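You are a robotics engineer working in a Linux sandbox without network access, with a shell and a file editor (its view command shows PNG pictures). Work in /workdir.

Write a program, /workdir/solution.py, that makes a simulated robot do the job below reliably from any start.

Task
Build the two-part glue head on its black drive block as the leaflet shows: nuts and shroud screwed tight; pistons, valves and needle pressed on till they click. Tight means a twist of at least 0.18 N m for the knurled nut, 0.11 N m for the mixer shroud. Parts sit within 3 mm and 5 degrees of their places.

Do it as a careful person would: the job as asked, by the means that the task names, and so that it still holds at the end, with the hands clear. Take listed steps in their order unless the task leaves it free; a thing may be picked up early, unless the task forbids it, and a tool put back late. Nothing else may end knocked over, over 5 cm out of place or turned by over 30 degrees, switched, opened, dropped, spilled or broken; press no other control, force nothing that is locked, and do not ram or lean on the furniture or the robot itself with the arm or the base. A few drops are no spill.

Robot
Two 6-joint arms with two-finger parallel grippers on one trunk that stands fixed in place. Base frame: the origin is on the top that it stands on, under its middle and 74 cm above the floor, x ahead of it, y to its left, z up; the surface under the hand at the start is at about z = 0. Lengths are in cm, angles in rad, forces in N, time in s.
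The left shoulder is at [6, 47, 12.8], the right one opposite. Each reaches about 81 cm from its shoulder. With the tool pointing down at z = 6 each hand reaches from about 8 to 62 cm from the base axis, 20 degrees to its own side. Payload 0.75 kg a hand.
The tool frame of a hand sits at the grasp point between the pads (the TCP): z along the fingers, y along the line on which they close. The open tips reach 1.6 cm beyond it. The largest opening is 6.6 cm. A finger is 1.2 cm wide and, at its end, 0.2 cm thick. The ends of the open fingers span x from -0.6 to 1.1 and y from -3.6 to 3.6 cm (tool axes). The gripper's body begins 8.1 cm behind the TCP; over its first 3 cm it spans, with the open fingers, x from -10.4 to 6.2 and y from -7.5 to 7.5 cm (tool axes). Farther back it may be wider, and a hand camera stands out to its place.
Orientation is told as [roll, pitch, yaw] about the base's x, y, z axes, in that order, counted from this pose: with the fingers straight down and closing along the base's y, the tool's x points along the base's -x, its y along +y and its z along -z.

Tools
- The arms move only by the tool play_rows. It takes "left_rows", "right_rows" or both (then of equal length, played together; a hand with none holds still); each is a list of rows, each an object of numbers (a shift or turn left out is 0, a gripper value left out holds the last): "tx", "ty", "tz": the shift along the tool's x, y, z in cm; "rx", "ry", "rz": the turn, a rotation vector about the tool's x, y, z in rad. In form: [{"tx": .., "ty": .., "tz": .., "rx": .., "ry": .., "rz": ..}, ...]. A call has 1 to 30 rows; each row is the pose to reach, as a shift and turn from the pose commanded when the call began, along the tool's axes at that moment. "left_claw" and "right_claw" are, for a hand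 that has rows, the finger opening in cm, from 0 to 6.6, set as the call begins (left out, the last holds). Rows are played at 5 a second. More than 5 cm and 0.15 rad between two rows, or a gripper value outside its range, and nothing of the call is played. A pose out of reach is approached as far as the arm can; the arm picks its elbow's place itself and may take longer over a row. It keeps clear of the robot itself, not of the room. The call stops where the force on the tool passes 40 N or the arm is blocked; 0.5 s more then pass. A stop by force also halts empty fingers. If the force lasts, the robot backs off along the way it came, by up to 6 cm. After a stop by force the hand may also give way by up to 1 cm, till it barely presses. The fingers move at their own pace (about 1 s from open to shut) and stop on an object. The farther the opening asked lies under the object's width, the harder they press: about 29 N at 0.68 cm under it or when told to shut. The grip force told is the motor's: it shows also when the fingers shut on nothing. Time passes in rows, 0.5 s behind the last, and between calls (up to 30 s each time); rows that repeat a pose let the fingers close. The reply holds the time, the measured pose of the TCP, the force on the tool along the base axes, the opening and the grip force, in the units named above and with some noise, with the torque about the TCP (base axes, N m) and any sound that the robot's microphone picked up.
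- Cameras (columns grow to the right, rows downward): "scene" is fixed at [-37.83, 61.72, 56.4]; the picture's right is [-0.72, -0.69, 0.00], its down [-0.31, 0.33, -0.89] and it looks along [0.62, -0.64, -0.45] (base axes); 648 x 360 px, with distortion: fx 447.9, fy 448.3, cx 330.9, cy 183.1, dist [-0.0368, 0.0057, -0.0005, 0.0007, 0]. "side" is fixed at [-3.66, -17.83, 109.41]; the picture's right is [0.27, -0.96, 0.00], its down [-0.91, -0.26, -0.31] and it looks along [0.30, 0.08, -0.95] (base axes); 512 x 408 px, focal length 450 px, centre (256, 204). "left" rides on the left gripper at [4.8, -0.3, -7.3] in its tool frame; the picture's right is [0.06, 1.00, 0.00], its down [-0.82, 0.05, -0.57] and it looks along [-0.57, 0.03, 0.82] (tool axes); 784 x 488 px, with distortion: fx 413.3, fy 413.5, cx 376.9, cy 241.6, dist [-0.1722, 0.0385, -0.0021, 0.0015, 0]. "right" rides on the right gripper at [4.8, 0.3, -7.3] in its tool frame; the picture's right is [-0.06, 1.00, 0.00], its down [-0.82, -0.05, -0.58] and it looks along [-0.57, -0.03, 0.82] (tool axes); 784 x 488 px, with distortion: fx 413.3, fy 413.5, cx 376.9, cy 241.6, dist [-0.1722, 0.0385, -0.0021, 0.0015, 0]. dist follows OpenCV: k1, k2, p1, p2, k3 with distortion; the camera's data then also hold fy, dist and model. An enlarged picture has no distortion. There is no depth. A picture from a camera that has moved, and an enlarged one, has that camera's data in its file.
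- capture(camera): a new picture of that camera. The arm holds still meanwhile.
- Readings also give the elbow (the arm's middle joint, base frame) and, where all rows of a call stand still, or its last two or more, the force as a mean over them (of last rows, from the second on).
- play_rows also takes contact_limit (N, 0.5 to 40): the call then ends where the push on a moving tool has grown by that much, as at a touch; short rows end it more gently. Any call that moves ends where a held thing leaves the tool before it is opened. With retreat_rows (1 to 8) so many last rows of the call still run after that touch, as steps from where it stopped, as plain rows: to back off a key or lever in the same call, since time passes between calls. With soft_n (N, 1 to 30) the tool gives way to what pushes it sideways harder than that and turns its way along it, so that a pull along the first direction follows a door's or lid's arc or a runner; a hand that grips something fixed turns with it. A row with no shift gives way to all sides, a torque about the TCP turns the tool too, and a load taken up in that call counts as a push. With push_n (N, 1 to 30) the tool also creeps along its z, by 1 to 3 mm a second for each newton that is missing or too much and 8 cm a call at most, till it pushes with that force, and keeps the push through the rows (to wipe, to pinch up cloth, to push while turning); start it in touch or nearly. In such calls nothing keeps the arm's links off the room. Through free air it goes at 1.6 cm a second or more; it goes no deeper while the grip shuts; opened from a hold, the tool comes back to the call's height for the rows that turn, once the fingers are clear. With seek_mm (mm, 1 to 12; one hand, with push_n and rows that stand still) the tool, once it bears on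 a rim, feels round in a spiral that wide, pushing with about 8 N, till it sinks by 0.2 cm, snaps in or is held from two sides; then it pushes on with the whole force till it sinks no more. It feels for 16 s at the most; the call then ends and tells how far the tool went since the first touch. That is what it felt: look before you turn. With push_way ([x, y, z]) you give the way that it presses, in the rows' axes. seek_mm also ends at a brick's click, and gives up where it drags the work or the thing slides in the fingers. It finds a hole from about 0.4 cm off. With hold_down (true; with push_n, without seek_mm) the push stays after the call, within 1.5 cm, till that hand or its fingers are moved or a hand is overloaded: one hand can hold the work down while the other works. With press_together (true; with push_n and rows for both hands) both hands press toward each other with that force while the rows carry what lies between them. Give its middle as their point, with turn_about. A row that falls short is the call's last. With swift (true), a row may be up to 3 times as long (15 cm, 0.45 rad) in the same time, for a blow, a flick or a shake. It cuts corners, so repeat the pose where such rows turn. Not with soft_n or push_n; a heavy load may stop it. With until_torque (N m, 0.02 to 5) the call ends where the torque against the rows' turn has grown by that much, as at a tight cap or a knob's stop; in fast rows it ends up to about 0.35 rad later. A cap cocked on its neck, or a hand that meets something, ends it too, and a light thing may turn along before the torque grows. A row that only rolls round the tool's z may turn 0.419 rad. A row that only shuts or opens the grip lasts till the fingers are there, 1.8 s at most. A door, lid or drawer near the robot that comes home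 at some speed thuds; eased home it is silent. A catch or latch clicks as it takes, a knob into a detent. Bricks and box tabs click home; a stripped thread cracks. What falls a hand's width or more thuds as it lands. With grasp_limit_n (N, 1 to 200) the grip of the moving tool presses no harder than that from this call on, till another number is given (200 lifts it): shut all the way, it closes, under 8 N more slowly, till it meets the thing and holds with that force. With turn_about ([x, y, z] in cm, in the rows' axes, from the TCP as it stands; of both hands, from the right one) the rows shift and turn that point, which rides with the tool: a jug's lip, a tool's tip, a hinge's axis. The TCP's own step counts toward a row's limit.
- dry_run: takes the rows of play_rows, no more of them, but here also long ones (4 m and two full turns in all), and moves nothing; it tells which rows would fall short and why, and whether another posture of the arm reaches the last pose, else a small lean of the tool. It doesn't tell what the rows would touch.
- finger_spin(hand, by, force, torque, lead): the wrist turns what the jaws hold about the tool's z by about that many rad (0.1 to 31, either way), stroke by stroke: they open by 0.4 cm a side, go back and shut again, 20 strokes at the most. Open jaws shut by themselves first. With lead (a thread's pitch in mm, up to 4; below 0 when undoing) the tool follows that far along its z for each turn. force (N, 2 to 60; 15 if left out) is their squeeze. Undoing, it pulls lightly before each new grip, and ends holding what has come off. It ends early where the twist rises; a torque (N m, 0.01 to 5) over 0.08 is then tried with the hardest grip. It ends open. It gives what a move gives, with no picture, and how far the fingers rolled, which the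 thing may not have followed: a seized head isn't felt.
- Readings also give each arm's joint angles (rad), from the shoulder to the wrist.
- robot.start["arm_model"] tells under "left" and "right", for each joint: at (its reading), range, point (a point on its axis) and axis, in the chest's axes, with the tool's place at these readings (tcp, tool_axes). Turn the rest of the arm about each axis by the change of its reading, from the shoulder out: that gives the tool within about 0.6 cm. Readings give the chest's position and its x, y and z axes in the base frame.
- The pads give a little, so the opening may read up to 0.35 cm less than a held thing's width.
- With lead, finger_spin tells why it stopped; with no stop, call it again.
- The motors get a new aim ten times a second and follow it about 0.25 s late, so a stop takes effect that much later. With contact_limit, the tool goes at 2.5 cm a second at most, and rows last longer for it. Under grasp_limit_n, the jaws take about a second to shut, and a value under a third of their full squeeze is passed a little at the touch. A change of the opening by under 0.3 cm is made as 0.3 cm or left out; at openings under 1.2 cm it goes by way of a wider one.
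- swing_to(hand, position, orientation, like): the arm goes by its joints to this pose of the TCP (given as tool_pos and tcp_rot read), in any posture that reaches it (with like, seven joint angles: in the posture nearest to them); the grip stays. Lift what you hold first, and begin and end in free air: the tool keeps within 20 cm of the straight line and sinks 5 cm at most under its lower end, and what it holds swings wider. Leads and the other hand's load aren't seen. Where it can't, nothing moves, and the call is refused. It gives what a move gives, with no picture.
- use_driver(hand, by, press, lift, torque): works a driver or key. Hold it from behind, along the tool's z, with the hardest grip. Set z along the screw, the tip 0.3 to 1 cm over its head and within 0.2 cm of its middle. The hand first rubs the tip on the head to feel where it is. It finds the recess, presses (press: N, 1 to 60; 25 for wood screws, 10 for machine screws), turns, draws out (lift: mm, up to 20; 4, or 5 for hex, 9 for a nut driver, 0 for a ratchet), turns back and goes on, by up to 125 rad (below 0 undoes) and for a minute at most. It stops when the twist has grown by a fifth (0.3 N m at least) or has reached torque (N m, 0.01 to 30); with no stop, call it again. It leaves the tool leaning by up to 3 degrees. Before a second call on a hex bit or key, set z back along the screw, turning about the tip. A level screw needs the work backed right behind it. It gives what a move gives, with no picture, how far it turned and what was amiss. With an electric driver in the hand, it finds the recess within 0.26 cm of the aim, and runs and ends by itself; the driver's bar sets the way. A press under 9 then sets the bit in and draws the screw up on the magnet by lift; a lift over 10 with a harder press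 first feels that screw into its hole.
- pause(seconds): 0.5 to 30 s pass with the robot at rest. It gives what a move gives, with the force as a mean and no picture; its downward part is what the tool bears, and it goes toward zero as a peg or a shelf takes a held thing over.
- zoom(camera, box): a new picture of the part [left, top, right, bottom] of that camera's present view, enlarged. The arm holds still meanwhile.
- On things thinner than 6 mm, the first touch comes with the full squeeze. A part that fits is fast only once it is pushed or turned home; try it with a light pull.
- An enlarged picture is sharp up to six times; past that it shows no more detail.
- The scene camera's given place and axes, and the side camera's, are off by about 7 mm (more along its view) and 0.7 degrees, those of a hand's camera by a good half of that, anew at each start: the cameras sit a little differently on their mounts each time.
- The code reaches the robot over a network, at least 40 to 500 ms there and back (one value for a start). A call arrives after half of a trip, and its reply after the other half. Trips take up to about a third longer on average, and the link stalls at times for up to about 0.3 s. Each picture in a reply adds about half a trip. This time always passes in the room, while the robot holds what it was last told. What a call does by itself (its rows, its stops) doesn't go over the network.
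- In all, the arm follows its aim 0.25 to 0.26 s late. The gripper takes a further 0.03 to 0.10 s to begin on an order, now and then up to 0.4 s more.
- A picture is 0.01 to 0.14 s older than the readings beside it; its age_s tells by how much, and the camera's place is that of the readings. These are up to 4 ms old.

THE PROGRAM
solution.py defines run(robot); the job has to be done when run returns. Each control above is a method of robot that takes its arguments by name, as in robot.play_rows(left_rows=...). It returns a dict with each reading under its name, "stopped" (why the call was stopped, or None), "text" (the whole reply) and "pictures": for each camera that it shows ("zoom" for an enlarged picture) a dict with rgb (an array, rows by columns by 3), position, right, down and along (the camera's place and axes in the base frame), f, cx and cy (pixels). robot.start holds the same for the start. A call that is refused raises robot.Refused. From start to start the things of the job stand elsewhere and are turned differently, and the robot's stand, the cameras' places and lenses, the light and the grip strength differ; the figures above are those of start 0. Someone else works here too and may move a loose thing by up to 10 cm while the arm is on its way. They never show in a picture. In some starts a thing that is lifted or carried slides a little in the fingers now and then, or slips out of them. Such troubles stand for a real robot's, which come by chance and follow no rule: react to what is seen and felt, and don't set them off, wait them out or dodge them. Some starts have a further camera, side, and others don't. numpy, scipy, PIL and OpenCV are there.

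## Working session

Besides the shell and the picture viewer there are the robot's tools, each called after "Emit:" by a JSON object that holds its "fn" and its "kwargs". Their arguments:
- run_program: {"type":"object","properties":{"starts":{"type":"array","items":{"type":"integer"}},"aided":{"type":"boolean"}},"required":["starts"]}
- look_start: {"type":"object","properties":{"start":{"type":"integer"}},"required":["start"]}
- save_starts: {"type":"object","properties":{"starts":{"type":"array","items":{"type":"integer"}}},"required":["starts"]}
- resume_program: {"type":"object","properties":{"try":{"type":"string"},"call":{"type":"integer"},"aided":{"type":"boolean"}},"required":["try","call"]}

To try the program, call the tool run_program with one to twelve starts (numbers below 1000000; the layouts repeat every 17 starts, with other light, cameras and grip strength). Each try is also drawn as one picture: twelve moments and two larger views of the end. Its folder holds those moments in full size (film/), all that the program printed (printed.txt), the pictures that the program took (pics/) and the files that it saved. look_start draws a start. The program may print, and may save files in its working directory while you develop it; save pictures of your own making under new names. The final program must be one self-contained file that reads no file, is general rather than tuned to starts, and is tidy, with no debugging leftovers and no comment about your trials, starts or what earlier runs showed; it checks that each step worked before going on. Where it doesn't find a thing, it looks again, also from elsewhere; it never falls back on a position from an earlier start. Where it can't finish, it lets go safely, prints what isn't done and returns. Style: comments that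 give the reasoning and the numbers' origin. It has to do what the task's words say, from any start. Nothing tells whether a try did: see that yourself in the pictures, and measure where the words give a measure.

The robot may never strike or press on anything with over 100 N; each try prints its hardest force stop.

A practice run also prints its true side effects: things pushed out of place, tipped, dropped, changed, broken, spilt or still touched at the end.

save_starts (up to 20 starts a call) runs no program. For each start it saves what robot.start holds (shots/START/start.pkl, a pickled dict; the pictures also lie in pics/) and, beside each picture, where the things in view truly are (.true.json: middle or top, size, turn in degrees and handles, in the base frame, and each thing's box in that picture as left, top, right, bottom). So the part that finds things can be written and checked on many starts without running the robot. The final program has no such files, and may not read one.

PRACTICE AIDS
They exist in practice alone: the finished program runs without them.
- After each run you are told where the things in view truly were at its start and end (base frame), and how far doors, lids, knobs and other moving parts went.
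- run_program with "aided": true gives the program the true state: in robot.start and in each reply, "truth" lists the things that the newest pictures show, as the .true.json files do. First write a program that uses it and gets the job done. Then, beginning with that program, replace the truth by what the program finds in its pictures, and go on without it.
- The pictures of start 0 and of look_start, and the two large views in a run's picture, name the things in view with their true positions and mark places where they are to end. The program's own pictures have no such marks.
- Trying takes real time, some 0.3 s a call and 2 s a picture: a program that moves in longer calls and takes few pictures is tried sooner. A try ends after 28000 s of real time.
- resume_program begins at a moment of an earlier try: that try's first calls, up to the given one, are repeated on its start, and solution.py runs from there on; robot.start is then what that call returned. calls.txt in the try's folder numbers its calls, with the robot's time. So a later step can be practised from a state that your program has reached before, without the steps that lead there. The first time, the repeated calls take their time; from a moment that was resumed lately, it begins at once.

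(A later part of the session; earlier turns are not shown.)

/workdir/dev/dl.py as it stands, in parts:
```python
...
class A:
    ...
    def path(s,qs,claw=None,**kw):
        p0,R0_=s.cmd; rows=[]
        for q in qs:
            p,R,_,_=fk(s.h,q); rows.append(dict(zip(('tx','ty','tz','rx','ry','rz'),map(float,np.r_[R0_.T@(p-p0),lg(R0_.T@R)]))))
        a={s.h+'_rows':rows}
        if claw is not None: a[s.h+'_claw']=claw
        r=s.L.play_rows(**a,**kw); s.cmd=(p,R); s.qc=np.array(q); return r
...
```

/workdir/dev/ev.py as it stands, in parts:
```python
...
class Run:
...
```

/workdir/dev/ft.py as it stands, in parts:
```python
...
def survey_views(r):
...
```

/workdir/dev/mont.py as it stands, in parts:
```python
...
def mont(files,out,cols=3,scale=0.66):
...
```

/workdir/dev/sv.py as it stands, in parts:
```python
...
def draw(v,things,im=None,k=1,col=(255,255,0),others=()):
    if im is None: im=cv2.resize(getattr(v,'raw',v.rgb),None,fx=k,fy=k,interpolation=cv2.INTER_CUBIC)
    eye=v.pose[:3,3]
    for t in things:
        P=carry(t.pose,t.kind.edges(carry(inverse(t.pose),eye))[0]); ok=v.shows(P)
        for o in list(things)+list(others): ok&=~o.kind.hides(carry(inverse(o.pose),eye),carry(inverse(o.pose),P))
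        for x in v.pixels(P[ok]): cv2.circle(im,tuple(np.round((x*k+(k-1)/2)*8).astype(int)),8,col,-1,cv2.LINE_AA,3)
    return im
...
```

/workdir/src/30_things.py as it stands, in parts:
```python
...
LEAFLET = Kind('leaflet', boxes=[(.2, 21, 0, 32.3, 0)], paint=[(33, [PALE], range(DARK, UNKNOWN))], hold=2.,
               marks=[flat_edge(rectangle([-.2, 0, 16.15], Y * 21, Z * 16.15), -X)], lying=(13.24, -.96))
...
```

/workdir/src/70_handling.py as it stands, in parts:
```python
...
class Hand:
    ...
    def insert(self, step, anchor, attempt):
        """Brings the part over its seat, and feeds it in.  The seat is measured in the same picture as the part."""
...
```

```bash
cd /workdir; grep "find leaflet" runs/03[12]_*/log.txt | sed 's/runs.//; s/.log.txt//; s/find leaflet//; s/z0.[0-9] //g; s/  */ /g' | cut -c1-120; cat > /tmp/v.py <<'EOF'
import sys; sys.path.insert(0,'/workdir/dev')
from ft import *
r=Run('032_start38'); V,things,T=survey_views(r); L=[t for t in things if t.kind is LEAFLET]
V=[v for v in V if v.n in(17,19,27,44,46,54)]; mont([draw(v,L) for v in V],'/tmp/a.png',3,.5)
EOF
OMP_NUM_THREADS=1 python3 /tmp/v.py && echo ok
```

```text
031_start19:53 [48.4 10.47] c0.53 q0.16 s0.42; [50.94 -6.92] c0.09 q0.10 s0.14
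031_start19:56 [48.4 10.47] c0.53 q0.16 s0.42; [50.94 -6.92] c0.09 q0.10 s0.14
031_start19:59 [48.4 10.47] c0.53 q0.16 s0.42; [50.94 -6.93] c0.09 q0.09 s0.14
031_start19:62 [ 45.86 -11.39] c-0.08 q0.36 s0.33; [50.93 -6.93] c0.08 q0.10 s0.14
031_start19:65 [ 45.88 -11.17] c-0.09 q0.35 s0.31; [50.92 -6.89] c0.06 q0.09 s0.12
031_start19:68 [ 45.88 -11.17] c-0.09 q0.35 s0.31; [50.92 -6.89] c0.06 q0.09 s0.12
031_start19:71 [ 45.88 -11.17] c-0.09 q0.35 s0.31; [50.92 -6.89] c0.06 q0.09 s0.12
031_start19:74 [48.53 9.7 ] c0.88 q0.81 s1.26; [49.33 15.89] c0.78 q0.71 s1.10
031_start22:53 [56.21 0.39] c0.86 q0.70 s1.13; [ 56.36 -10.91] c0.58 q0.50 s0.79
031_start23:54 [53.15 -4.91] c0.87 q0.72 s1.15; [53.2 1.73] c0.59 q0.55 s0.84
031_start25:54 [56.35 -5.42] c0.28 q0.12 s0.27; [56.94 -9.14] c0.23 q0.11 s0.22
031_start25:57 [56.36 -5.44] c0.27 q0.12 s0.25; [56.92 -9.11] c0.26 q0.11 s0.24
031_start25:60 [56.36 -5.44] c0.27 q0.12 s0.25; [56.92 -9.11] c0.26 q0.11 s0.24
031_start25:63 [58.18 -9.37] c0.30 q0.11 s0.26; [56.37 -5.44] c0.25 q0.11 s0.24
031_start25:66 [58.17 -9.38] c0.30 q0.11 s0.26; [56.36 -5.4 ] c0.21 q0.11 s0.22
031_start25:69 [58.17 -9.38] c0.30 q0.11 s0.26; [56.36 -5.4 ] c0.21 q0.11 s0.22
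031_start25:72 [58.17 -9.38] c0.30 q0.11 s0.26; [56.36 -5.4 ] c0.21 q0.11 s0.22
031_start25:75 [56.66 3.39] c0.82 q0.60 s1.01; [58.16 -9.38] c0.27 q0.10 s0.24
031_start26:54 [50.21 -5.98] c0.88 q0.85 s1.29; [ 49.84 -12.15] c0.64 q0.65 s0.97
031_start27:53 [54.15 -0.04] c0.27 q0.54 s0.67; [55.35 19.65] c0.68 q0.23 s0.57
031_start27:56 [54.15 -0.04] c0.27 q0.54 s0.67; [55.35 19.65] c0.68 q0.23 s0.57
031_start27:59 [54.15 -0.04] c0.27 q0.54 s0.67; [55.35 19.65] c0.68 q0.23 s0.57
031_start27:62 [54.14 -0.03] c0.25 q0.52 s0.65; [55.33 19.66] c0.72 q0.23 s0.59
031_start27:64 [54.14 -0.03] c0.24 q0.52 s0.64; [55.34 19.71] c0.69 q0.23 s0.58
031_start27:66 [54.14 -0.03] c0.24 q0.52 s0.64; [55.34 19.71] c0.69 q0.23 s0.58
031_start27:69 [54.14 -0.03] c0.24 q0.52 s0.64; [55.34 19.71] c0.69 q0.23 s0.58
031_start27:72 [55.05 11.86] c0.65 q0.71 s1.04; [55.28 13.57] c0.50 q0.12 s0.37
031_start28:54 [49.88 -9.11] c0.87 q0.84 s1.28; [49.92 -7.46] c0.77 q0.75 s1.14
031_start29:54 [49.66 14.31] c0.88 q0.77 s1.21; [52.45 2.63] c0.32 q0.11 s0.27
031_start30:54 [58.01 -0.05] c0.34 q0.12 s0.29; [59.75 -0.4 ] c0.38 q0.07 s0.26
031_start30:57 [58.01 -0.05] c0.34 q0.12 s0.29; [59.75 -0.4 ] c0.38 q0.07 s0.26
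031_start30:60 [58.01 -0.05] c0.34 q0.12 s0.29; [59.75 -0.4 ] c0.38 q0.07 s0.26
031_start30:63 [60.26 -1.09] c0.35 q0.09 s0.26; [58.01 -0.05] c0.28 q0.11 s0.25
031_start30:66 [56.65 -6.73] c0.75 q0.68 s1.05; [ 55.18 -17.63] c0.38 q0.16 s0.35
031_start31:54 [45.77 2.57] c0.87 q0.80 s1.23; [44.37 -8.42] c0.60 q0.60 s0.90
031_start32:54 [52.33 19.44] c0.16 q0.12 s0.20; [55.39 -7.01] c0.17 q0.10 s0.18
031_start32:57 [52.34 19.44] c0.20 q0.12 s0.22; [55.38 -6.98] c0.17 q0.10 s0.19
031_start32:60 [52.34 19.44] c0.23 q0.12 s0.24; [55.38 -6.98] c0.17 q0.10 s0.19
031_start32:63 [51.32 19.97] c0.37 q0.07 s0.26; [ 41.59 -26.58] c-0.36 q0.31 s0.13
031_start32:65 [51.32 19.97] c0.37 q0.07 s0.26; [ 41.59 -26.57] c-0.42 q0.31 s0.11
031_start32:67 [51.29 19.98] c0.32 q0.07 s0.23; [50.64 -4.84] c-0.31 q0.07 s-0.08
031_start32:70 [51.29 19.98] c0.32 q0.07 s0.23; [50.64 -4.84] c-0.31 q0.07 s-0.08
031_start32:73 [53.39 7.42] c0.88 q0.79 s1.23; [52.88 13.32] c0.67 q0.70 s1.03
031_start33:54 [54.6 -0.85] c0.84 q0.86 s1.28; [54.24 3.51] c0.71 q0.77 s1.13
032_start34:53 [55.97 2.3 ] c0.85 q0.88 s1.31; [56.28 3.34] c0.67 q0.21 s0.54
032_start35:53 [54.31 2.24] c0.67 q0.37 s0.71; [57.19 -1.25] c0.34 q0.13 s0.30
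032_start35:56 [54.31 2.24] c0.67 q0.37 s0.71; [57.19 -1.25] c0.34 q0.13 s0.30
032_start35:58 [54.31 2.24] c0.67 q0.37 s0.71; [57.19 -1.25] c0.34 q0.13 s0.30
032_start35:60 [54.83 7.25] c0.84 q0.90 s1.32; [54.28 1.99] c0.63 q0.35 s0.67
032_start36:53 [48.66 9.62] c0.90 q0.86 s1.31; [49.45 15.6 ] c0.68 q0.70 s1.04
032_start37:54 [54.4 22.38] c0.49 q0.60 s0.85; [56.42 14.34] c0.21 q0.08 s0.18
032_start38:54 [ 53.94 -13.62] c0.52 q0.63 s0.89; [53.31 7.65] c0.38 q0.11 s0.30
032_start39:53 [56.12 0.58] c0.85 q0.74 s1.16; [ 56.43 -21.49] c0.34 q0.33 s0.51
032_start40:54 [ 53.1 -18.34] c0.37 q0.44 s0.63; [54.76 -2.97] c0.38 q0.10 s0.30
032_start40:57 [ 53.1 -18.34] c0.37 q0.44 s0.63; [54.76 -2.97] c0.38 q0.10 s0.30
032_start40:59 [ 53.1 -18.34] c0.37 q0.44 s0.63; [54.76 -2.97] c0.38 q0.10 s0.30
032_start40:61 [ 53.11 -16.23] c0.53 q0.47 s0.74; [54.71 -2.87] c0.35 q0.10 s0.28
032_start40:63 [ 53.09 -19.04] c0.44 q0.46 s0.68; [54.68 -2.88] c0.36 q0.11 s0.29
032_start40:65 [ 53.09 -19.04] c0.44 q0.46 s0.68; [54.68 -2.88] c0.36 q0.11 s0.29
032_start40:68 [ 53.09 -19.04] c0.44 q0.46 s0.68; [54.68 -2.88] c0.36 q0.11 s0.29
032_start40:71 [ 53.14 -16.28] c0.57 q0.48 s0.76; [53.22 4.95] c0.40 q0.51 s0.71
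032_start41:54 [ 49.1 -17.25] c0.22 q0.54 s0.65; [ 49.58 -11.67] c0.25 q0.25 s0.38
032_start41:57 [ 49.1 -17.25] c0.22 q0.54 s0.65; [ 49.59 -11.68] c0.28 q0.27 s0.41
032_start41:60 [ 49.1 -17.25] c0.22 q0.54 s0.65; [ 49.59 -11.68] c0.28 q0.27 s0.41
032_start41:62 [51.73 8.37] c0.69 q0.68 s1.03; [50.39 -4.81] c0.51 q0.14 s0.39
032_start42:54 [ 55.73 -11.01] c-0.15 q0.15 s0.08; [ 28.2 -17.35] c-0.33 q0.19 s0.03
032_start42:57 [ 55.73 -11.01] c-0.15 q0.15 s0.08; [ 28.2 -17.35] c-0.34 q0.19 s0.02
032_start42:60 [ 55.73 -11.01] c-0.16 q0.15 s0.06; [ 28.2 -17.35] c-0.34 q0.19 s0.02
032_start42:62 [55.58 19.6 ] c0.39 q0.45 s0.64; [55.56 19.91] c0.32 q0.44 s0.60
032_start42:64 [55.58 19.6 ] c0.37 q0.44 s0.62; [55.55 19.91] c0.32 q0.43 s0.59
032_start42:67 [55.58 19.6 ] c0.37 q0.44 s0.62; [55.55 19.91] c0.32 q0.43 s0.59
032_start42:70 [55.58 19.6 ] c0.37 q0.44 s0.62; [55.55 19.91] c0.32 q0.43 s0.59
032_start42:73 [56.42 4.37] c0.89 q0.57 s1.02; [56.43 5.97] c0.70 q0.17 s0.52
032_start43:54 [ 49.86 -10.06] c0.74 q0.69 s1.06; [ 49.42 -17.4 ] c0.53 q0.58 s0.84
032_start44:53 [55.46 17.99] c0.85 q0.85 s1.27; [55.4 16.98] c0.83 q0.82 s1.24
032_start45:54 [49.87 -9.11] c0.87 q0.84 s1.27; [49.99 -0.91] c0.50 q0.26 s0.51
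ok
```

```bash
cd /workdir; wc -l src/*.py; ls dev exp; ls runs | tail -30
```

```text
    19 src/00_head.py
   129 src/10_geometry.py
   247 src/20_arm.py
   210 src/30_things.py
   111 src/35_room.py
   161 src/40_grasps.py
   122 src/50_view.py
    60 src/55_fit.py
   184 src/56_find.py
    40 src/58_calibrate.py
   197 src/60_cell.py
   188 src/70_handling.py
   135 src/75_screwing.py
   204 src/80_job.py
  2007 total
dev:
__pycache__
aim.py
ba.pkl
ba.py
blockfit.py
blocks.pkl
blocks.py
body.py
body2.py
body3.py
body4.py
build.py
cal
cal2.py
cal4.py
calls.py
caltest.py
col.pkl
colstat.py
cr.py
crops.py
crs.py
dl.py
ed.py
ev.py
findtest.py
fr.py
fr2.py
fr3.py
fr4.py
fric.py
fric2.py
ft.py
grip1.py
hue.pkl
hue.py
hue2.py
hue3.py
inb.pkl
inb.py
inb2.py
inb3.py
inh.py
kin1.pkl
kin1.py
layouts.py
lead.pkl
lead.py
lead2.py
lead3.py
lead4.py
lead5.py
lg.sh
mock.py
mont.py
plandiag.py
plantest.py
plot.py
poses005.pkl
prof.py
rc.py
rough.py
showlog.py
st.py
sv.py
t1.py
vis0.py

exp:
body.py
common.py
dev.py
e1.py
e2.py
e3.py
e4.py
e5.py
e6.py
e7.py
v1.py
029_start5
029_start6
029_start8
029_start9
030_start0
030_start1
031_start19
031_start22
031_start23
031_start25
031_start26
031_start27
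031_start28
031_start29
031_start30
031_start31
031_start32
031_start33
032_start34
032_start35
032_start36
032_start37
032_start38
032_start39
032_start40
032_start41
032_start42
032_start43
032_start44
032_start45
```

```bash
cd /workdir; cat src/00_head.py src/10_geometry.py src/30_things.py
```

```text
"""Builds the two-part glue head on its drive block.

Lengths are in cm, angles in rad, forces in N.  A pose is a 4x4 matrix.
"""
import functools
import itertools

import cv2
import numpy as np
from scipy.optimize import least_squares, lsq_linear
from scipy.sparse.csgraph import dijkstra
from scipy.spatial.transform import Rotation

X, Y, Z = np.eye(3)
CHANCE = np.random.default_rng(0)   # makes a second attempt differ from the first


class Trouble(Exception):
    """A step did not work out; the caller decides whether to try again."""
# ---------------------------------------------------------------- geometry

def unit(v):
    v = np.asarray(v, float)
    return v / (np.linalg.norm(v, axis=-1, keepdims=True) + 1e-12)


def turn(vector):
    """Rotation matrix of a rotation vector."""
    return Rotation.from_rotvec(np.asarray(vector, float)).as_matrix()


def turn_of(matrix):
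    """Rotation vector of a rotation matrix or a pose."""
    return Rotation.from_matrix(matrix[..., :3, :3]).as_rotvec()


def about(axis, angle):
    """Rotation(s) about the coordinate axis 0, 1 or 2."""
    c, s = np.cos(angle), np.sin(angle)
    i, j = (axis + 1) % 3, (axis + 2) % 3
    R = np.zeros(np.shape(angle) + (3, 3))
    R[..., axis, axis] = 1
    R[..., i, i], R[..., j, j], R[..., j, i], R[..., i, j] = c, c, s, -s
    return R


def pose(position=(0, 0, 0), rotation=np.eye(3)):
    position = np.asarray(position, float)
    T = np.zeros(np.broadcast_shapes(position.shape[:-1], rotation.shape[:-2]) + (4, 4))
    T[..., :3, :3], T[..., :3, 3], T[..., 3, 3] = rotation, position, 1
    return T


def inverse(T):
    R = np.swapaxes(T[..., :3, :3], -1, -2)
    return pose(-(R @ T[..., :3, 3:])[..., 0], R)


def carry(T, points):
    """Points of the frame T, told in T's parent frame."""
    return np.asarray(points) @ np.swapaxes(T[..., :3, :3], -1, -2) + (
        T[..., None, :3, 3] if T.ndim > 2 else T[:3, 3])


def shifted(T, by):
    return pose(by) @ T


def swung(T, point, angle):
    """The pose T turned about the vertical through a point of its own."""
    pivot = carry(T, point)
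    return pose(pivot, about(2, angle)) @ shifted(T, -pivot)


def heading_of(direction):
    return np.arctan2(direction[1], direction[0])


def scattered(points, count, taken):
    """Indices of points that each lie as far as can be from those taken before."""
    distance, chosen = np.linalg.norm(points[:, None] - taken, axis=2).min(1), []
    for _ in range(count):
        chosen.append(distance.argmax())
        distance = np.minimum(distance, np.linalg.norm(points - points[chosen[-1]], axis=1))
    return chosen


# ---------------------------------------------------------------- kinematics
# Sizes and axes are those of robot.start["arm_model"].  The left arm mirrors the right one.

TOOL_DOWN = np.diag([-1., 1, -1])
UPPER_ARM, FOREARM, HAND = np.array([6., 0, 30]), 30., 19.98
# The waist may only turn from -1.14 to 1.34 before the arm meets its own stand.  The wrist is kept
# bent one way, off the straight posture where rows would leave its two roll joints undecided.
JOINT_LOW = np.array([-1.05, -1.2, .45, -2.4, .2, -2.95])
JOINT_HIGH = np.array([1.325, 1.15, 2.95, 2.4, 2.12, 2.95])


class Chain:
    """Closed-form kinematics of one arm, for one posture or an array of them.

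    errors: how the arm differs from its model: in its six joint readings, in the lengths of upper arm
    and forearm, and by a shift and a turn of the shoulder.
    """

    def __init__(self, side, errors=np.zeros(14)):
        self.mirror = -1 if side == 'left' else 1
        self.offsets, self.upper, self.fore = errors[:6], UPPER_ARM + Z * errors[6], FOREARM + errors[7]
        self.shoulder = pose([6, -47 * self.mirror, 12.8] + errors[8:11], turn(errors[11:]))

    def links(self, q):
        """Elbow, wrist and tool pose."""
        q = np.moveaxis(q + self.offsets, -1, 0)
        R = self.shoulder[:3, :3] @ about(2, self.mirror * q[0]) @ about(1, q[1])
        elbow = self.shoulder[:3, 3] + R @ self.upper
        R = R @ about(1, q[2])
        wrist = elbow + R[..., 2] * self.fore
        R = R @ about(2, self.mirror * q[3]) @ about(1, q[4]) @ about(2, self.mirror * q[5])
        return elbow, wrist, pose(wrist + R[..., 2] * HAND, R)

    def tool(self, q):
        return self.links(q)[2]

    def solve(self, T):
        """Joint angles for a tool pose; NaN where it is beyond the stretched arm."""
        T = inverse(self.shoulder) @ T
        upper, fore, bend = np.linalg.norm(self.upper), self.fore, np.arctan2(self.upper[0], self.upper[2])
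        x, y, z = np.moveaxis(T[..., :3, 3] - T[..., :3, 2] * HAND, -1, 0)
        waist, out = np.arctan2(y, x), np.hypot(x, y)
        span = np.hypot(out, z)
        with np.errstate(invalid='ignore'):
            lift = np.arctan2(out, z) - bend - np.arccos((upper ** 2 + span ** 2 - fore ** 2) / (2 * upper * span))
            elbow = np.pi + bend - np.arccos((upper ** 2 + fore ** 2 - span ** 2) / (2 * upper * fore))
        M = np.swapaxes(about(2, waist) @ about(1, lift + elbow), -1, -2) @ T[..., :3, :3]
        return np.stack([self.mirror * waist, lift, elbow,
                         self.mirror * np.arctan2(M[..., 1, 2], M[..., 0, 2]),
                         np.arccos(np.clip(M[..., 2, 2], -1, 1)),
                         self.mirror * np.arctan2(M[..., 2, 1], -M[..., 2, 0])], -1) - self.offsets

    def jacobian(self, q):
        """Shift of the TCP and turn of the tool, in base axes, for each joint."""
        T, moved = self.tool(q), self.tool(q + 1e-5 * np.eye(6))
        return np.c_[moved[:, :3, 3] - T[:3, 3], turn_of(moved @ inverse(T))].T / 1e-5


def joint_room(q):
    """How far a posture is from the nearest joint limit; negative outside or out of reach."""
    return np.nan_to_num(np.minimum(q - JOINT_LOW, JOINT_HIGH - q).min(-1), nan=-1.)
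# ---------------------------------------------------------------- the things
# Sizes were measured from close pictures.  Each part has its origin under its middle and its z axis
# pointing up as it is built in.  The block and the manifold have their long side along y.

MAT, PALE, DARK, BLUE, RED, ORANGE, YELLOW, GREEN, UNKNOWN = range(9)


def circle(centre, r):
    """Samples round a level circle: their places, the step from one to the next, and the way outward."""
    count = 32 if r > .5 else 12
    out = about(2, (np.arange(count) + .5) * 2 * np.pi / count)[:, :, 0]
    return centre + r * out, np.cross(Z, out) * 2 * np.pi * r / count, out


def rectangle(centre, u, v):
    """The same for the rectangle with the half sides u and v, leaving out its corners."""
    sides = []
    for across, along in (u, v), (-u, v), (v, u), (-v, u):
        length = np.linalg.norm(along)
        share = np.linspace(-1, 1, min(4 + int(4 * length), 40))[:, None] * max(1 - .5 / length, .7)
        sides.append(np.broadcast_arrays(centre + across + share * along, (share[1] - share[0]) * along, unit(across)))
    return np.concatenate(sides, axis=1)


def edge(samples, below, above):
    """Edge samples with the normals of the two faces that meet there, each given as (outward, upward)."""
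    points, steps, out = samples
    return np.stack([points, steps, below[0] * out + below[1] * Z, above[0] * out + above[1] * Z], 1)


def hole(x, y, z, r, facing=1):
    return edge(circle([x, y, z], r), (0, facing), (0, facing))


def flat_edge(samples, normal):
    """Edge samples of something printed on a flat face."""
    return np.stack(np.broadcast_arrays(*samples[:2], normal, normal), 1)


def bands(r, *heights):
    return [edge(circle(Z * z, r), (1, 0), (1, 0)) for z in heights]


class Kind:
    """A shape, made of lathed bodies (x, y, [(radius, z), ...]) and boxes (half x, half y, z0, z1, chamfer).

    paint: from the bottom up, (up to this z, its colours, colours that it may also show).
    labels: the square letters A (centre, normal, half side); each has a B across the middle.
    hold, width: the height at which the fingers take it, and its width there.
    lying: on its side, the height of its middle and how far its top end points down.
    fussy: how much it minds being pressed home by a leaning hand.
    flips: whether it can come to stand upside down, and is then the wrong way up.
    """

    def __init__(self, name, lathes=(), boxes=(), paint=(), marks=(), labels=(), hold=0., width=0., lying=None,
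                 fussy=0., flips=False):
        self.name, self.boxes, self.paint, self.hold, self.width = name, boxes, paint, hold, width
        self.fussy, self.flips = fussy, flips
        self.lying_height, self.slant = lying or (width / 2, 0.)
        self.lathes = [(np.array([x, y, 0.]), np.array(profile, float)) for x, y, profile in lathes]
        # For collisions everything is a prism: centre, half sizes, radius of its upright edges.
        self.prisms = [([0, 0, (z0 + z1) / 2], [hx, hy, (z1 - z0) / 2], 0) for hx, hy, z0, z1, _ in boxes]
        edges, cones = list(marks), []
        for hx, hy, z0, z1, c in boxes:
            edges += [edge(rectangle(Z * z, X * (hx - less), Y * (hy - less)), *faces) for z, less, faces in (
                (z0, 0, [(0, -1), (1, 0)]), (z1 - c, 0, [(1, 0), (.7, .7)]), (z1, c, [(.7, .7), (0, 1)]))]
        for centre, profile in self.lathes:
            normals = unit(np.diff(np.r_[profile[:1] * [0, 1], profile, profile[-1:] * [0, 1]], axis=0)[:, ::-1] * [1, -1])
            edges += [edge(circle(centre + Z * z, r), *normals[i:i + 2]) for i, (r, z) in enumerate(profile)]
            for (r0, z0), (r1, z1) in zip(profile, profile[1:]):
                if z1 - z0 > .25:
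                    r = max(r0, r1)
                    self.prisms.append((centre + Z * (z0 + z1) / 2, [r, r, (z1 - z0) / 2], r))
                    cones.append([*centre[:2], r0, z0, r1, z1])
        self.labels = []
        for centre, normal, half in labels:
            for sign in 1, -1:
                frame = rectangle(np.array(centre) * [1, sign, 1], Y * half, np.cross(normal, Y) * half)
                edges.append(flat_edge(frame, normal))
                self.labels.append((frame[0] - .25 * half * frame[2], normal, sign))
        self.rims, self.cones = np.concatenate(edges), np.reshape(cones, (-1, 6))
        self.foot = 2 * max(self.prisms[0][1][:2])
        self.height = max(centre[2] + half[2] for centre, half, _ in self.prisms)
        self.radius = np.linalg.norm(self.rims[:, 0] - Z * self.height / 2, axis=1).max()

    def coat(self, height):
        """Its colours at a height, and those that it may also show there."""
        return next((list(own), list(allowed)) for top, own, allowed in self.paint if height <= top)

    def balls(self):
        """Balls (x, y, z, radius) that roughly fill it, for while it is carried."""
        balls = []
        for centre, half, _ in self.prisms:
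            r = min(half[:2])
            for y in np.linspace(r - half[1], half[1] - r, 1 + int(2 * (half[1] - r) / 1.5)):
                for z in np.linspace(-1, 1, 3) * max(half[2] - .7 * r, 0):
                    balls.append([centre[0], centre[1] + y, centre[2] + z, min(r, half[2] + .3 * r)])
        return np.unique(balls, axis=0)

    def edges(self, eye):
        """Edge samples that face the eye: places, steps, and weights, which are halved inside the outline."""
        facing = np.einsum('ik,ijk->ij', unit(eye - self.rims[:, 0]), self.rims[:, 2:])
        seen = facing.max(1) > .12
        found = [(self.rims[seen, 0], self.rims[seen, 1], np.where(facing[seen].min(1) < 0, 1, .5))]
        for x, y, r0, z0, r1, z1 in self.cones:   # the two lines along which the eye grazes a cone
            cosine = (r0 + (r1 - r0) * (eye[2] - z0) / (z1 - z0)) / np.hypot(eye[0] - x, eye[1] - y)
            count = 3 + int(3 * (z1 - z0))
            for sign in (1, -1) * int(abs(cosine) < 1):
                out = about(2, np.arctan2(eye[1] - y, eye[0] - x) + sign * np.arccos(cosine))[:, 0]
                step = (out * (r1 - r0) + Z * (z1 - z0)) / count
                found.append(([x, y, z0] + out * r0 + np.outer(np.arange(count) + .5, step),
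                              np.tile(step, (count, 1)), np.ones(count)))
        return [np.concatenate(column) for column in zip(*found)]

    def hides(self, eye, points):
        """Which points it hides from the eye; its own surface doesn't count."""
        ray = points - eye
        ray[np.abs(ray) < 1e-9] = 1e-9
        x, y, r0, z0, r1, z1 = self.cones.T[:, :, None]
        ends = (np.array([z0 + .01, z1 - .01]) - eye[2]) / ray[:, 2]
        first, last = np.maximum(ends.min(0), 0), np.minimum(ends.max(0), 1)
        nearest = ((x - eye[0]) * ray[:, 0] + (y - eye[1]) * ray[:, 1]) / (ray[:, :2] ** 2).sum(1)
        at = eye + np.array([first, last, np.clip(nearest, first, last)])[..., None] * ray
        within = np.hypot(at[..., 0] - x, at[..., 1] - y) < r0 + (r1 - r0) * (at[..., 2] - z0) / (z1 - z0) - .03
        hidden = (within & (first < last)).any((0, 1))
        for hx, hy, z0, z1, c in self.boxes:
            c = c / 2 + .03
            ends = (np.array([[[c - hx, c - hy, z0 + .01]], [[hx - c, hy - c, z1 - c]]]) - eye) / ray
            hidden |= np.maximum(ends.min(0).max(1), 0) < np.minimum(ends.max(0).min(1), 1)
        return hidden


def turned(name, profile, **more):
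    return Kind(name, [(0, 0, profile)], **more)


def barrel(name, r, colour):
    return turned(name, [(r, 0), (r, 4.94), (r - .06, 5)], paint=[(5, [colour], [DARK])], hold=3.5, width=2 * r,
                  marks=bands(r, .7, 4.4) + [hole(0, 0, 5, r - .26), hole(0, 0, 0, r - .26, -1)])


def piston(name, r, bore):
    return turned(name, [(r, 0), (r, 1.62), (r - .18, 1.8)], paint=[(1.8, [PALE], [DARK])], hold=1., width=2 * r,
                  marks=bands(r, .39, .59, 1.19, 1.4) + [hole(0, 0, 0, bore, -1)], flips=True)


TIE_ROD = [(.6, 3.4), (.6, 8.4), (.4, 8.4), (.4, 9.9), (.29, 9.9), (.29, 11.5), (.2, 11.6)]
BLOCK = Kind('drive block',
             [(0, 6.4, TIE_ROD), (0, -6.4, TIE_ROD),
              (0, 2.1, [(.75, 3.4), (.75, 4.6), (.35, 4.6), (.35, 5.48), (.23, 5.6)]),
              (0, -2.1, [(.65, 3.4), (.65, 4.6), (.25, 4.6), (.25, 5.48), (.13, 5.6)])],
             [(4.2, 9.4, 0, .8, .1), (2.5, 7.6, .8, 3.4, .15)],
             paint=[(.9, [PALE], [DARK]), (3.5, [DARK], []), (12, [PALE, DARK], [MAT])], hold=3.2,
             marks=[hole(x, y, 1.03, .17) for x in (-3.4, 3.4) for y in (-8.6, 8.6)], labels=[([-2.5, 2, 2], -X, .65)])
LARGE_PISTON, SMALL_PISTON = piston('large piston', 1.36, .37), piston('small piston', .96, .27)
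RESIN_BARREL, HARDENER_BARREL = barrel('resin barrel', 1.8, BLUE), barrel('hardener barrel', 1.4, RED)
MANIFOLD = Kind('manifold', [(0, 0, [(1.28, 2.5), (1.28, 4.23), (.89, 4.23), (.89, 5.06), (.4, 5.06), (.4, 5.85), (.25, 6)])],
                [(2, 7.6, .5, 2.5, .08)], paint=[(6, [PALE], [DARK, BLUE, RED])], hold=1.5, width=4.,
                marks=[hole(0, sign * y, 2.5, r) for y, r in ((2.9, .81), (6.4, .43)) for sign in (1, -1)],
                labels=[([-1.2, 4.5, 2.5], Z, .5), ([-2, 2.1, 1.47], -X, .7)])
NUT = turned('knurled nut', [(.74, 0), (.74, .88), (1.25, .88), (1.25, 2.06)], paint=[(2.1, [YELLOW], [DARK, ORANGE])],
             marks=[hole(0, 0, 2.06, .32), hole(0, 0, 0, .32, -1)], hold=1.5, width=2.5, lying=(1.05, -.5),
             flips=True)
VALVE = turned('check valve', [(.6, 0), (.68, .08), (.68, 1.85), (.75, 1.85), (.75, 2.8), (.7, 2.86)],
               paint=[(1.85, [PALE, DARK], [MAT]), (2.9, [ORANGE], [RED, YELLOW, DARK])],
               marks=bands(.68, .28, .44, .72, .88) + [hole(0, 0, 2.86, .29)], hold=2.4, width=1.5, lying=(.73, -.038),
               fussy=14., flips=True)
MIXER = turned('mixer tube', [(.86, 0), (.86, 1.12), (.52, 1.54), (.52, 5.9), (.47, 6), (.28, 6), (.28, 6.68)],
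               paint=[(6.7, [PALE], [DARK, GREEN])], hold=3.6, width=1.04, lying=(.7, .071))
SHROUD = turned('mixer shroud', [(1.34, 0), (1.34, 2.4), (1.06, 2.4), (1.06, 5.6)], paint=[(5.6, [DARK], [PALE])],
                marks=[hole(0, 0, 5.6, .61), hole(0, 0, 0, 1.14, -1)], hold=3.9, width=2.12, lying=(1.3, .087),
                flips=True)
NEEDLE = turned('dosing needle', [(.6, 0), (.6, 1.29), (.2, 1.74), (.06, 1.74), (.06, 2.7)],
                paint=[(1.74, [GREEN], [DARK]), (2.7, [PALE], [MAT, DARK])], hold=.75, width=1.2)
PEG_BOARD = Kind('peg board', boxes=[(2.8, 8.5, 0, .75, .08)], paint=[(2, [PALE], [DARK])], hold=.6)
# Its pegs hardly show, but are in the way.
PEG_BOARD.prisms += [([0, y, 1.2], [r, r, .5], r) for y, r in ((0, .95), (5.6, .35), (-5.6, .35))]
# The leaflet's frame lies in its sheet: origin in the middle of its lower edge, z up the slope.
LEAFLET = Kind('leaflet', boxes=[(.2, 21, 0, 32.3, 0)], paint=[(33, [PALE], range(DARK, UNKNOWN))], hold=2.,
               marks=[flat_edge(rectangle([-.2, 0, 16.15], Y * 21, Z * 16.15), -X)], lying=(13.24, -.96))
# The robot refuses to bring a hand into these, round its post and its shoulders; mapped with dry_run.
POST = turned('post', [(5.9, 0), (5.9, 5.6), (3.6, 5.6), (3.6, 14)])
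STAND = turned('stand of an arm', [(10.8, 0), (10.8, 10.5), (7, 10.5), (7, 18)])


class Thing:
    def __init__(self, kind, where, margin=.25):
        self.kind, self.pose = kind, where
        self.margin = margin   # how far off its place may be, sideways
        self.home = False      # whether it is built in for good
        self.turned = 0.       # how far it has been screwed
        self.troubles = 0      # how often the present work on it has gone wrong
        self.pushes = 0        # how often it has been pushed since it was put in

    @property
    def middle(self):
        return carry(self.pose, Z * self.kind.height / 2)


STANDING, LYING, UPSIDE_DOWN = range(3)


def resting(kind, place, heading, attitude):
    """The pose of a thing that rests on the table with its middle over a place."""
    R = about(2, heading) @ about(1, (0, np.pi / 2 + kind.slant, np.pi)[attitude])
    return pose(np.r_[place, kind.lying_height if attitude == LYING else kind.height / 2] - R[:, 2] * kind.height / 2, R)


def is_lying(where):
    return abs(where[2, 2]) < .85
```

```bash
cd /workdir; cat src/50_view.py src/55_fit.py
```

```text
# ---------------------------------------------------------------- pictures

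# What one shut finger and its carriage cover, as seen from the camera; triangulated, in the tool's frame.
FINGER_OUTLINE = np.array([[.8, 0, 1.7], [2.1, 2.2, -3.6], [2.3, 8, -3.6], [-3.4, 8, -6.5], [-3.4, .8, -6.5],
                           [-.3, 0, 1.75], [.8, 0, 1.7]])


class View:
    """A picture of a hand's camera, with the posture in which it was taken."""

    def __init__(self, arm, picture):
        self.arm, self.opening = arm, arm.opening
        axes = Rotation.from_matrix(np.column_stack([picture[name] for name in ('right', 'down', 'along')]))
        self.q = arm.chain.solve(pose(picture['position'], axes.as_matrix()) @ inverse(arm.told_mount))
        self.rgb = cv2.GaussianBlur(np.ascontiguousarray(picture['rgb'], np.uint8), (0, 0), .7)
        self.focal = np.array([picture['f'], picture.get('fy') or picture['f']], np.float32)
        self.centre = np.array([picture['cx'], picture['cy']], np.float32)
        self.lens = [float(k) for k in picture.get('dist', [0] * 4)][:4]
        self.colours = None
        self.place()

    def place(self):
        """Works out where the camera was and what the fingers cover, by the arm's present calibration."""
        self.tool = self.arm.tool(self.q)
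        self.pose = self.tool @ self.arm.mount
        self.free = np.ones(self.rgb.shape[:2], np.uint8)
        outline = np.linspace(FINGER_OUTLINE[:-1], FINGER_OUTLINE[1:], 8, axis=1).reshape(-1, 3) + Y * self.opening / 2
        for sign in 1, -1:
            cv2.fillPoly(self.free, [self.pixels(carry(self.tool, outline * [1, sign, 1])).astype(np.int32)], 0)
        self.free = cv2.erode(self.free, np.ones((11, 11), np.uint8))

    def pixels(self, points):
        """Where points of the base frame show.  Those behind the camera land far outside the picture."""
        x, y, z = np.moveaxis(carry(inverse(self.pose).astype(points.dtype), points), -1, 0)
        z = np.maximum(z, .3 * np.hypot(x, y) + 1e-3)
        x, y = x / z, y / z
        k1, k2, p1, p2 = self.lens
        rr = x * x + y * y
        grow = 1 + rr * (k1 + k2 * rr) + 2 * (p1 * y + p2 * x)
        return np.stack([x * grow + p2 * rr, y * grow + p1 * rr], -1) * self.focal + self.centre

    def shows(self, points):
        """Which points are in the picture and not behind a finger.  Between the pads nothing is."""
        pixels = self.pixels(points)
        between = np.abs(carry(inverse(self.tool), points)[..., 1]) < self.opening / 2 + .25
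        inside = (np.abs(pixels - np.divide(self.rgb.shape[1::-1], 2)) < np.divide(self.rgb.shape[1::-1], 2) - 4).all(-1)
        return inside & (between | (pick(self.free, pixels, 0) > 0))

    def edge_peaks(self, pixels, normals, reach):
        """The strongest edges that cross each normal: their distances along it, and strengths from 0 to 1."""
        steps = np.arange(-reach - 2, reach + 3)
        lines = pixels[:, None] + steps[:, None] * normals[:, None]
        profile = sum(cv2.remap(self.rgb, (lines + aside * normals[:, None, ::-1] * [1, -1]).astype(np.float32), None,
                                cv2.INTER_LINEAR, borderMode=cv2.BORDER_REPLICATE) / 3 for aside in (-1.5, 0, 1.5))
        slope = np.linalg.norm(profile[:, 2:] - profile[:, :-2], axis=2)
        before, at, after = slope[:, :-2], slope[:, 1:-1], slope[:, 2:]
        offsets = steps[2:-2] + np.clip((before - after) / np.minimum(2 * (before - 2 * at + after), -1e-6), -.5, .5)
        contrast = (at > before) * (at >= after) * at / (profile[:, 2:-2].mean(2) + 40)
        best = np.argsort(-contrast, axis=1)[:, :7]
        contrast = np.take_along_axis(contrast, best, 1)
        return np.take_along_axis(offsets, best, 1), contrast ** 2 / (contrast ** 2 + .18 ** 2)

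    def unexplained(self, known):
        """The colour of each pixel, or UNKNOWN where a finger or a known thing accounts for it."""
        if self.colours is None:
            self.colours = colours_of(self.rgb, self.free == 0)
        colours = np.where(self.free > 0, self.colours, UNKNOWN).astype(np.uint8)
        for thing in known:
            expected = np.zeros_like(colours)   # one bit for each colour
            every = [PALE, DARK] + [colour for _, own, allowed in thing.kind.paint for colour in (*own, *allowed)]
            for centre, (hx, hy, hz), r in thing.kind.prisms:
                rim = circle(centre, r + .15)[0] if r else rectangle(centre, X * (hx + .3), Y * (hy + .3))[0]
                patches = [(np.linspace(rim - Z * hz, rim + Z * hz, 2 + int(hz / 2)), every)]
                if not r and hx > 1:   # a flat top shows its own coat only, so a part that lies on it stands out
                    top = rectangle(centre + Z * hz, X * (hx - .2), Y * (hy - .2))[0]
                    patches.append((top, sum(thing.kind.coat(centre[2]), [])))
                for points, shown in patches:
                    points = carry(thing.pose, points)
                    points = points[(points - self.pose[:3, 3]) @ self.pose[:3, 2] > 1]
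                    if len(points):
                        cv2.fillConvexPoly(expected, cv2.convexHull(self.pixels(points).astype(np.int32)),
                                           sum(1 << colour for colour in set(shown)))
            colours[expected >> colours & 1 > 0] = UNKNOWN
        return colours


def pick(image, pixels, outside):
    """The values of an image at pixels."""
    column, row = np.moveaxis((pixels + 1.5).astype(np.int32), -1, 0)
    framed = cv2.copyMakeBorder(image, 1, 1, 1, 1, cv2.BORDER_CONSTANT, value=outside)
    return framed[np.clip(row, 0, len(framed) - 1), np.clip(column, 0, framed.shape[1] - 1)]


# Logarithms of red over green and of blue over green, less the mat's own, which takes out the colour cast.
HUES = {MAT: (0, 0), PALE: (.52, .06), BLUE: (.1, .45), RED: (1.15, .05), ORANGE: (1.05, -.4),
        YELLOW: (.62, -.5), GREEN: (-.3, -.27)}


def colours_of(rgb, fingers):
    """Names the colour of each pixel.  Greys are pale or dark by comparison with the mat.

    How strong the colours are is told by how far the grey of the fingers lies from the mat's green.
    """
    light = np.log(rgb + np.float32(10))
    r, g, b = (some := light[::5, ::5].reshape(-1, 3)).T
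    usual = np.log([[60., 100, 93]] * 100)   # counts only if hardly any mat is in view
    light -= np.median(np.r_[some[(g - r > .2) & (np.abs(g - b - .08) < .25)], usual], axis=0)
    red, blue = light[..., 0] - light[..., 1], light[..., 2] - light[..., 1]
    red *= HUES[PALE][0] / np.clip(np.median(red[fingers]), .48, .9)
    colours = np.array(list(HUES), np.uint8)[np.argmin([(red - u) ** 2 + 3 * (blue - v) ** 2 for u, v in HUES.values()], 0)]
    colours[(colours == PALE) & (light.mean(2) < .27)] = DARK
    return colours


def viewpoints(arm, room, target, distances, slant=.6):
    """Postures in which the camera sees the target just beyond the fingertips, from many sides."""
    side, tilt, spin, far = np.random.default_rng(0).random((4, 600))
    R = about(2, 6.28 * side) @ about(1, slant * np.sqrt(tilt)) @ about(2, 6.28 * spin) @ about(0, np.pi)
    eyes = target - R[:, :, 2] * np.interp(far, [0, 1], distances)[:, None]
    postures = arm.solve(pose(eyes, R @ about(0, -.1)) @ inverse(arm.mount))
    postures = postures[(joint_room(postures) > .05) & (np.abs(postures[:, [3, 5]]) < [1.3, 1.7]).all(1)]
    return postures[room.clearance(arm, postures, OPEN) > 2.5]
# ---------------------------------------------------------------- measuring a thing

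class Fit:
    """Lays a thing's edges onto those in the pictures.

    The thing may shift along, and turn about, the axes of `frame`; `play` is how far it is expected to,
    for each of the six.  Gives the pose, the share of its edges that were found (quality), how much
    of them was in view (amount), and how well the six are then known (information).
    """

    def __init__(self, thing, views, frame, play, others=(), starts=16):
        self.thing, self.frame, self.play = thing, frame, np.array(play, float)
        self.pose, self.quality, self.amount, self.information = thing.pose, 0., 0., np.zeros((6, 6))
        self.others = [other for other in others if other is not thing]
        u = np.random.default_rng(0).normal(size=(starts, 6)) * (np.arange(starts) > 0)[:, None]
        at = np.zeros(6)
        # Edges draw the model from ever less far.  The first round is run from many places at once.
        for reach, shares in (2.8, (.45, .35, .25, .18, .12, .08, .05, 0)), (.4, (.1, .05, 0, 0)), (0, (0, 0, 0)):
            seen = [found for view in views for found in self.sample(view, at, reach)]
            if not seen:
                return
            J, weight, offsets, strength = (np.concatenate(column) for column in zip(*seen))
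            for share in shares:
                blur = np.hypot(share * np.linalg.norm(J, axis=1), 1.)
                apart = offsets - ((u - at) @ J.T)[..., None]
                pull = strength * np.exp(-.5 * (apart / blur[:, None]) ** 2)
                total = pull.sum(2)
                trust = weight / (total + .15) / blur ** 2
                information = np.einsum('si,ij,ik->sjk', trust * total, J, J, optimize=True)
                u = u + np.linalg.solve(information + np.eye(6), ((trust * (pull * apart).sum(2)) @ J - u)[..., None])[..., 0]
            found = np.minimum(total, 1) @ weight
            best = np.argmax(found - .25 * (u ** 2).sum(1))
            at, u = u[best], u[[best]]
        self.pose, self.amount, self.quality = self.moved(at), weight.sum(), found[0] / weight.sum()
        self.motion, self.information = at * self.play, information[0] / np.outer(self.play, self.play)

    def moved(self, u):
        step = u * self.play
        return self.frame @ pose(step[..., :3], turn(step[..., 3:])) @ inverse(self.frame) @ self.thing.pose

    def sample(self, view, u, reach):
        """For the edge samples that a view shows: how they move with u, their weights, and the edges near."""
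        T, eye, kind = self.moved(u), view.pose[:3, 3], self.thing.kind
        points, steps, weight = kind.edges(carry(inverse(T), eye))
        seen = np.flatnonzero(view.shows(carry(T, points)))
        for other in [Thing(kind, T)] + self.others:
            sight = unit(carry(T, Z * kind.height / 2) - eye)
            if len(seen) and np.linalg.norm(np.cross(other.middle - eye, sight)) < kind.radius + other.kind.radius:
                to_other = inverse(other.pose)
                seen = seen[~other.kind.hides(carry(to_other, eye), carry(to_other @ T, points[seen]))]
        if len(seen) < 5:
            return []
        points, steps, weight = points[seen], steps[seen], weight[seen]
        pixels = view.pixels(carry(T, points))
        along = (view.pixels(carry(T, points + steps * .1)) - pixels) * 10
        normals = unit(along[:, ::-1] * [1, -1])
        J = ((view.pixels(carry(self.moved(u + .01 * np.eye(6)), points)) - pixels) * normals).sum(2).T * 100
        # Samples less than 8 pixels apart tell much the same.
        weight = weight * np.minimum(np.linalg.norm(along, axis=1) / 8, 1)
        return [(J, weight, *view.edge_peaks(pixels, normals, int(min(reach * np.linalg.norm(J, axis=1).max(), 45)) + 4))]
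```

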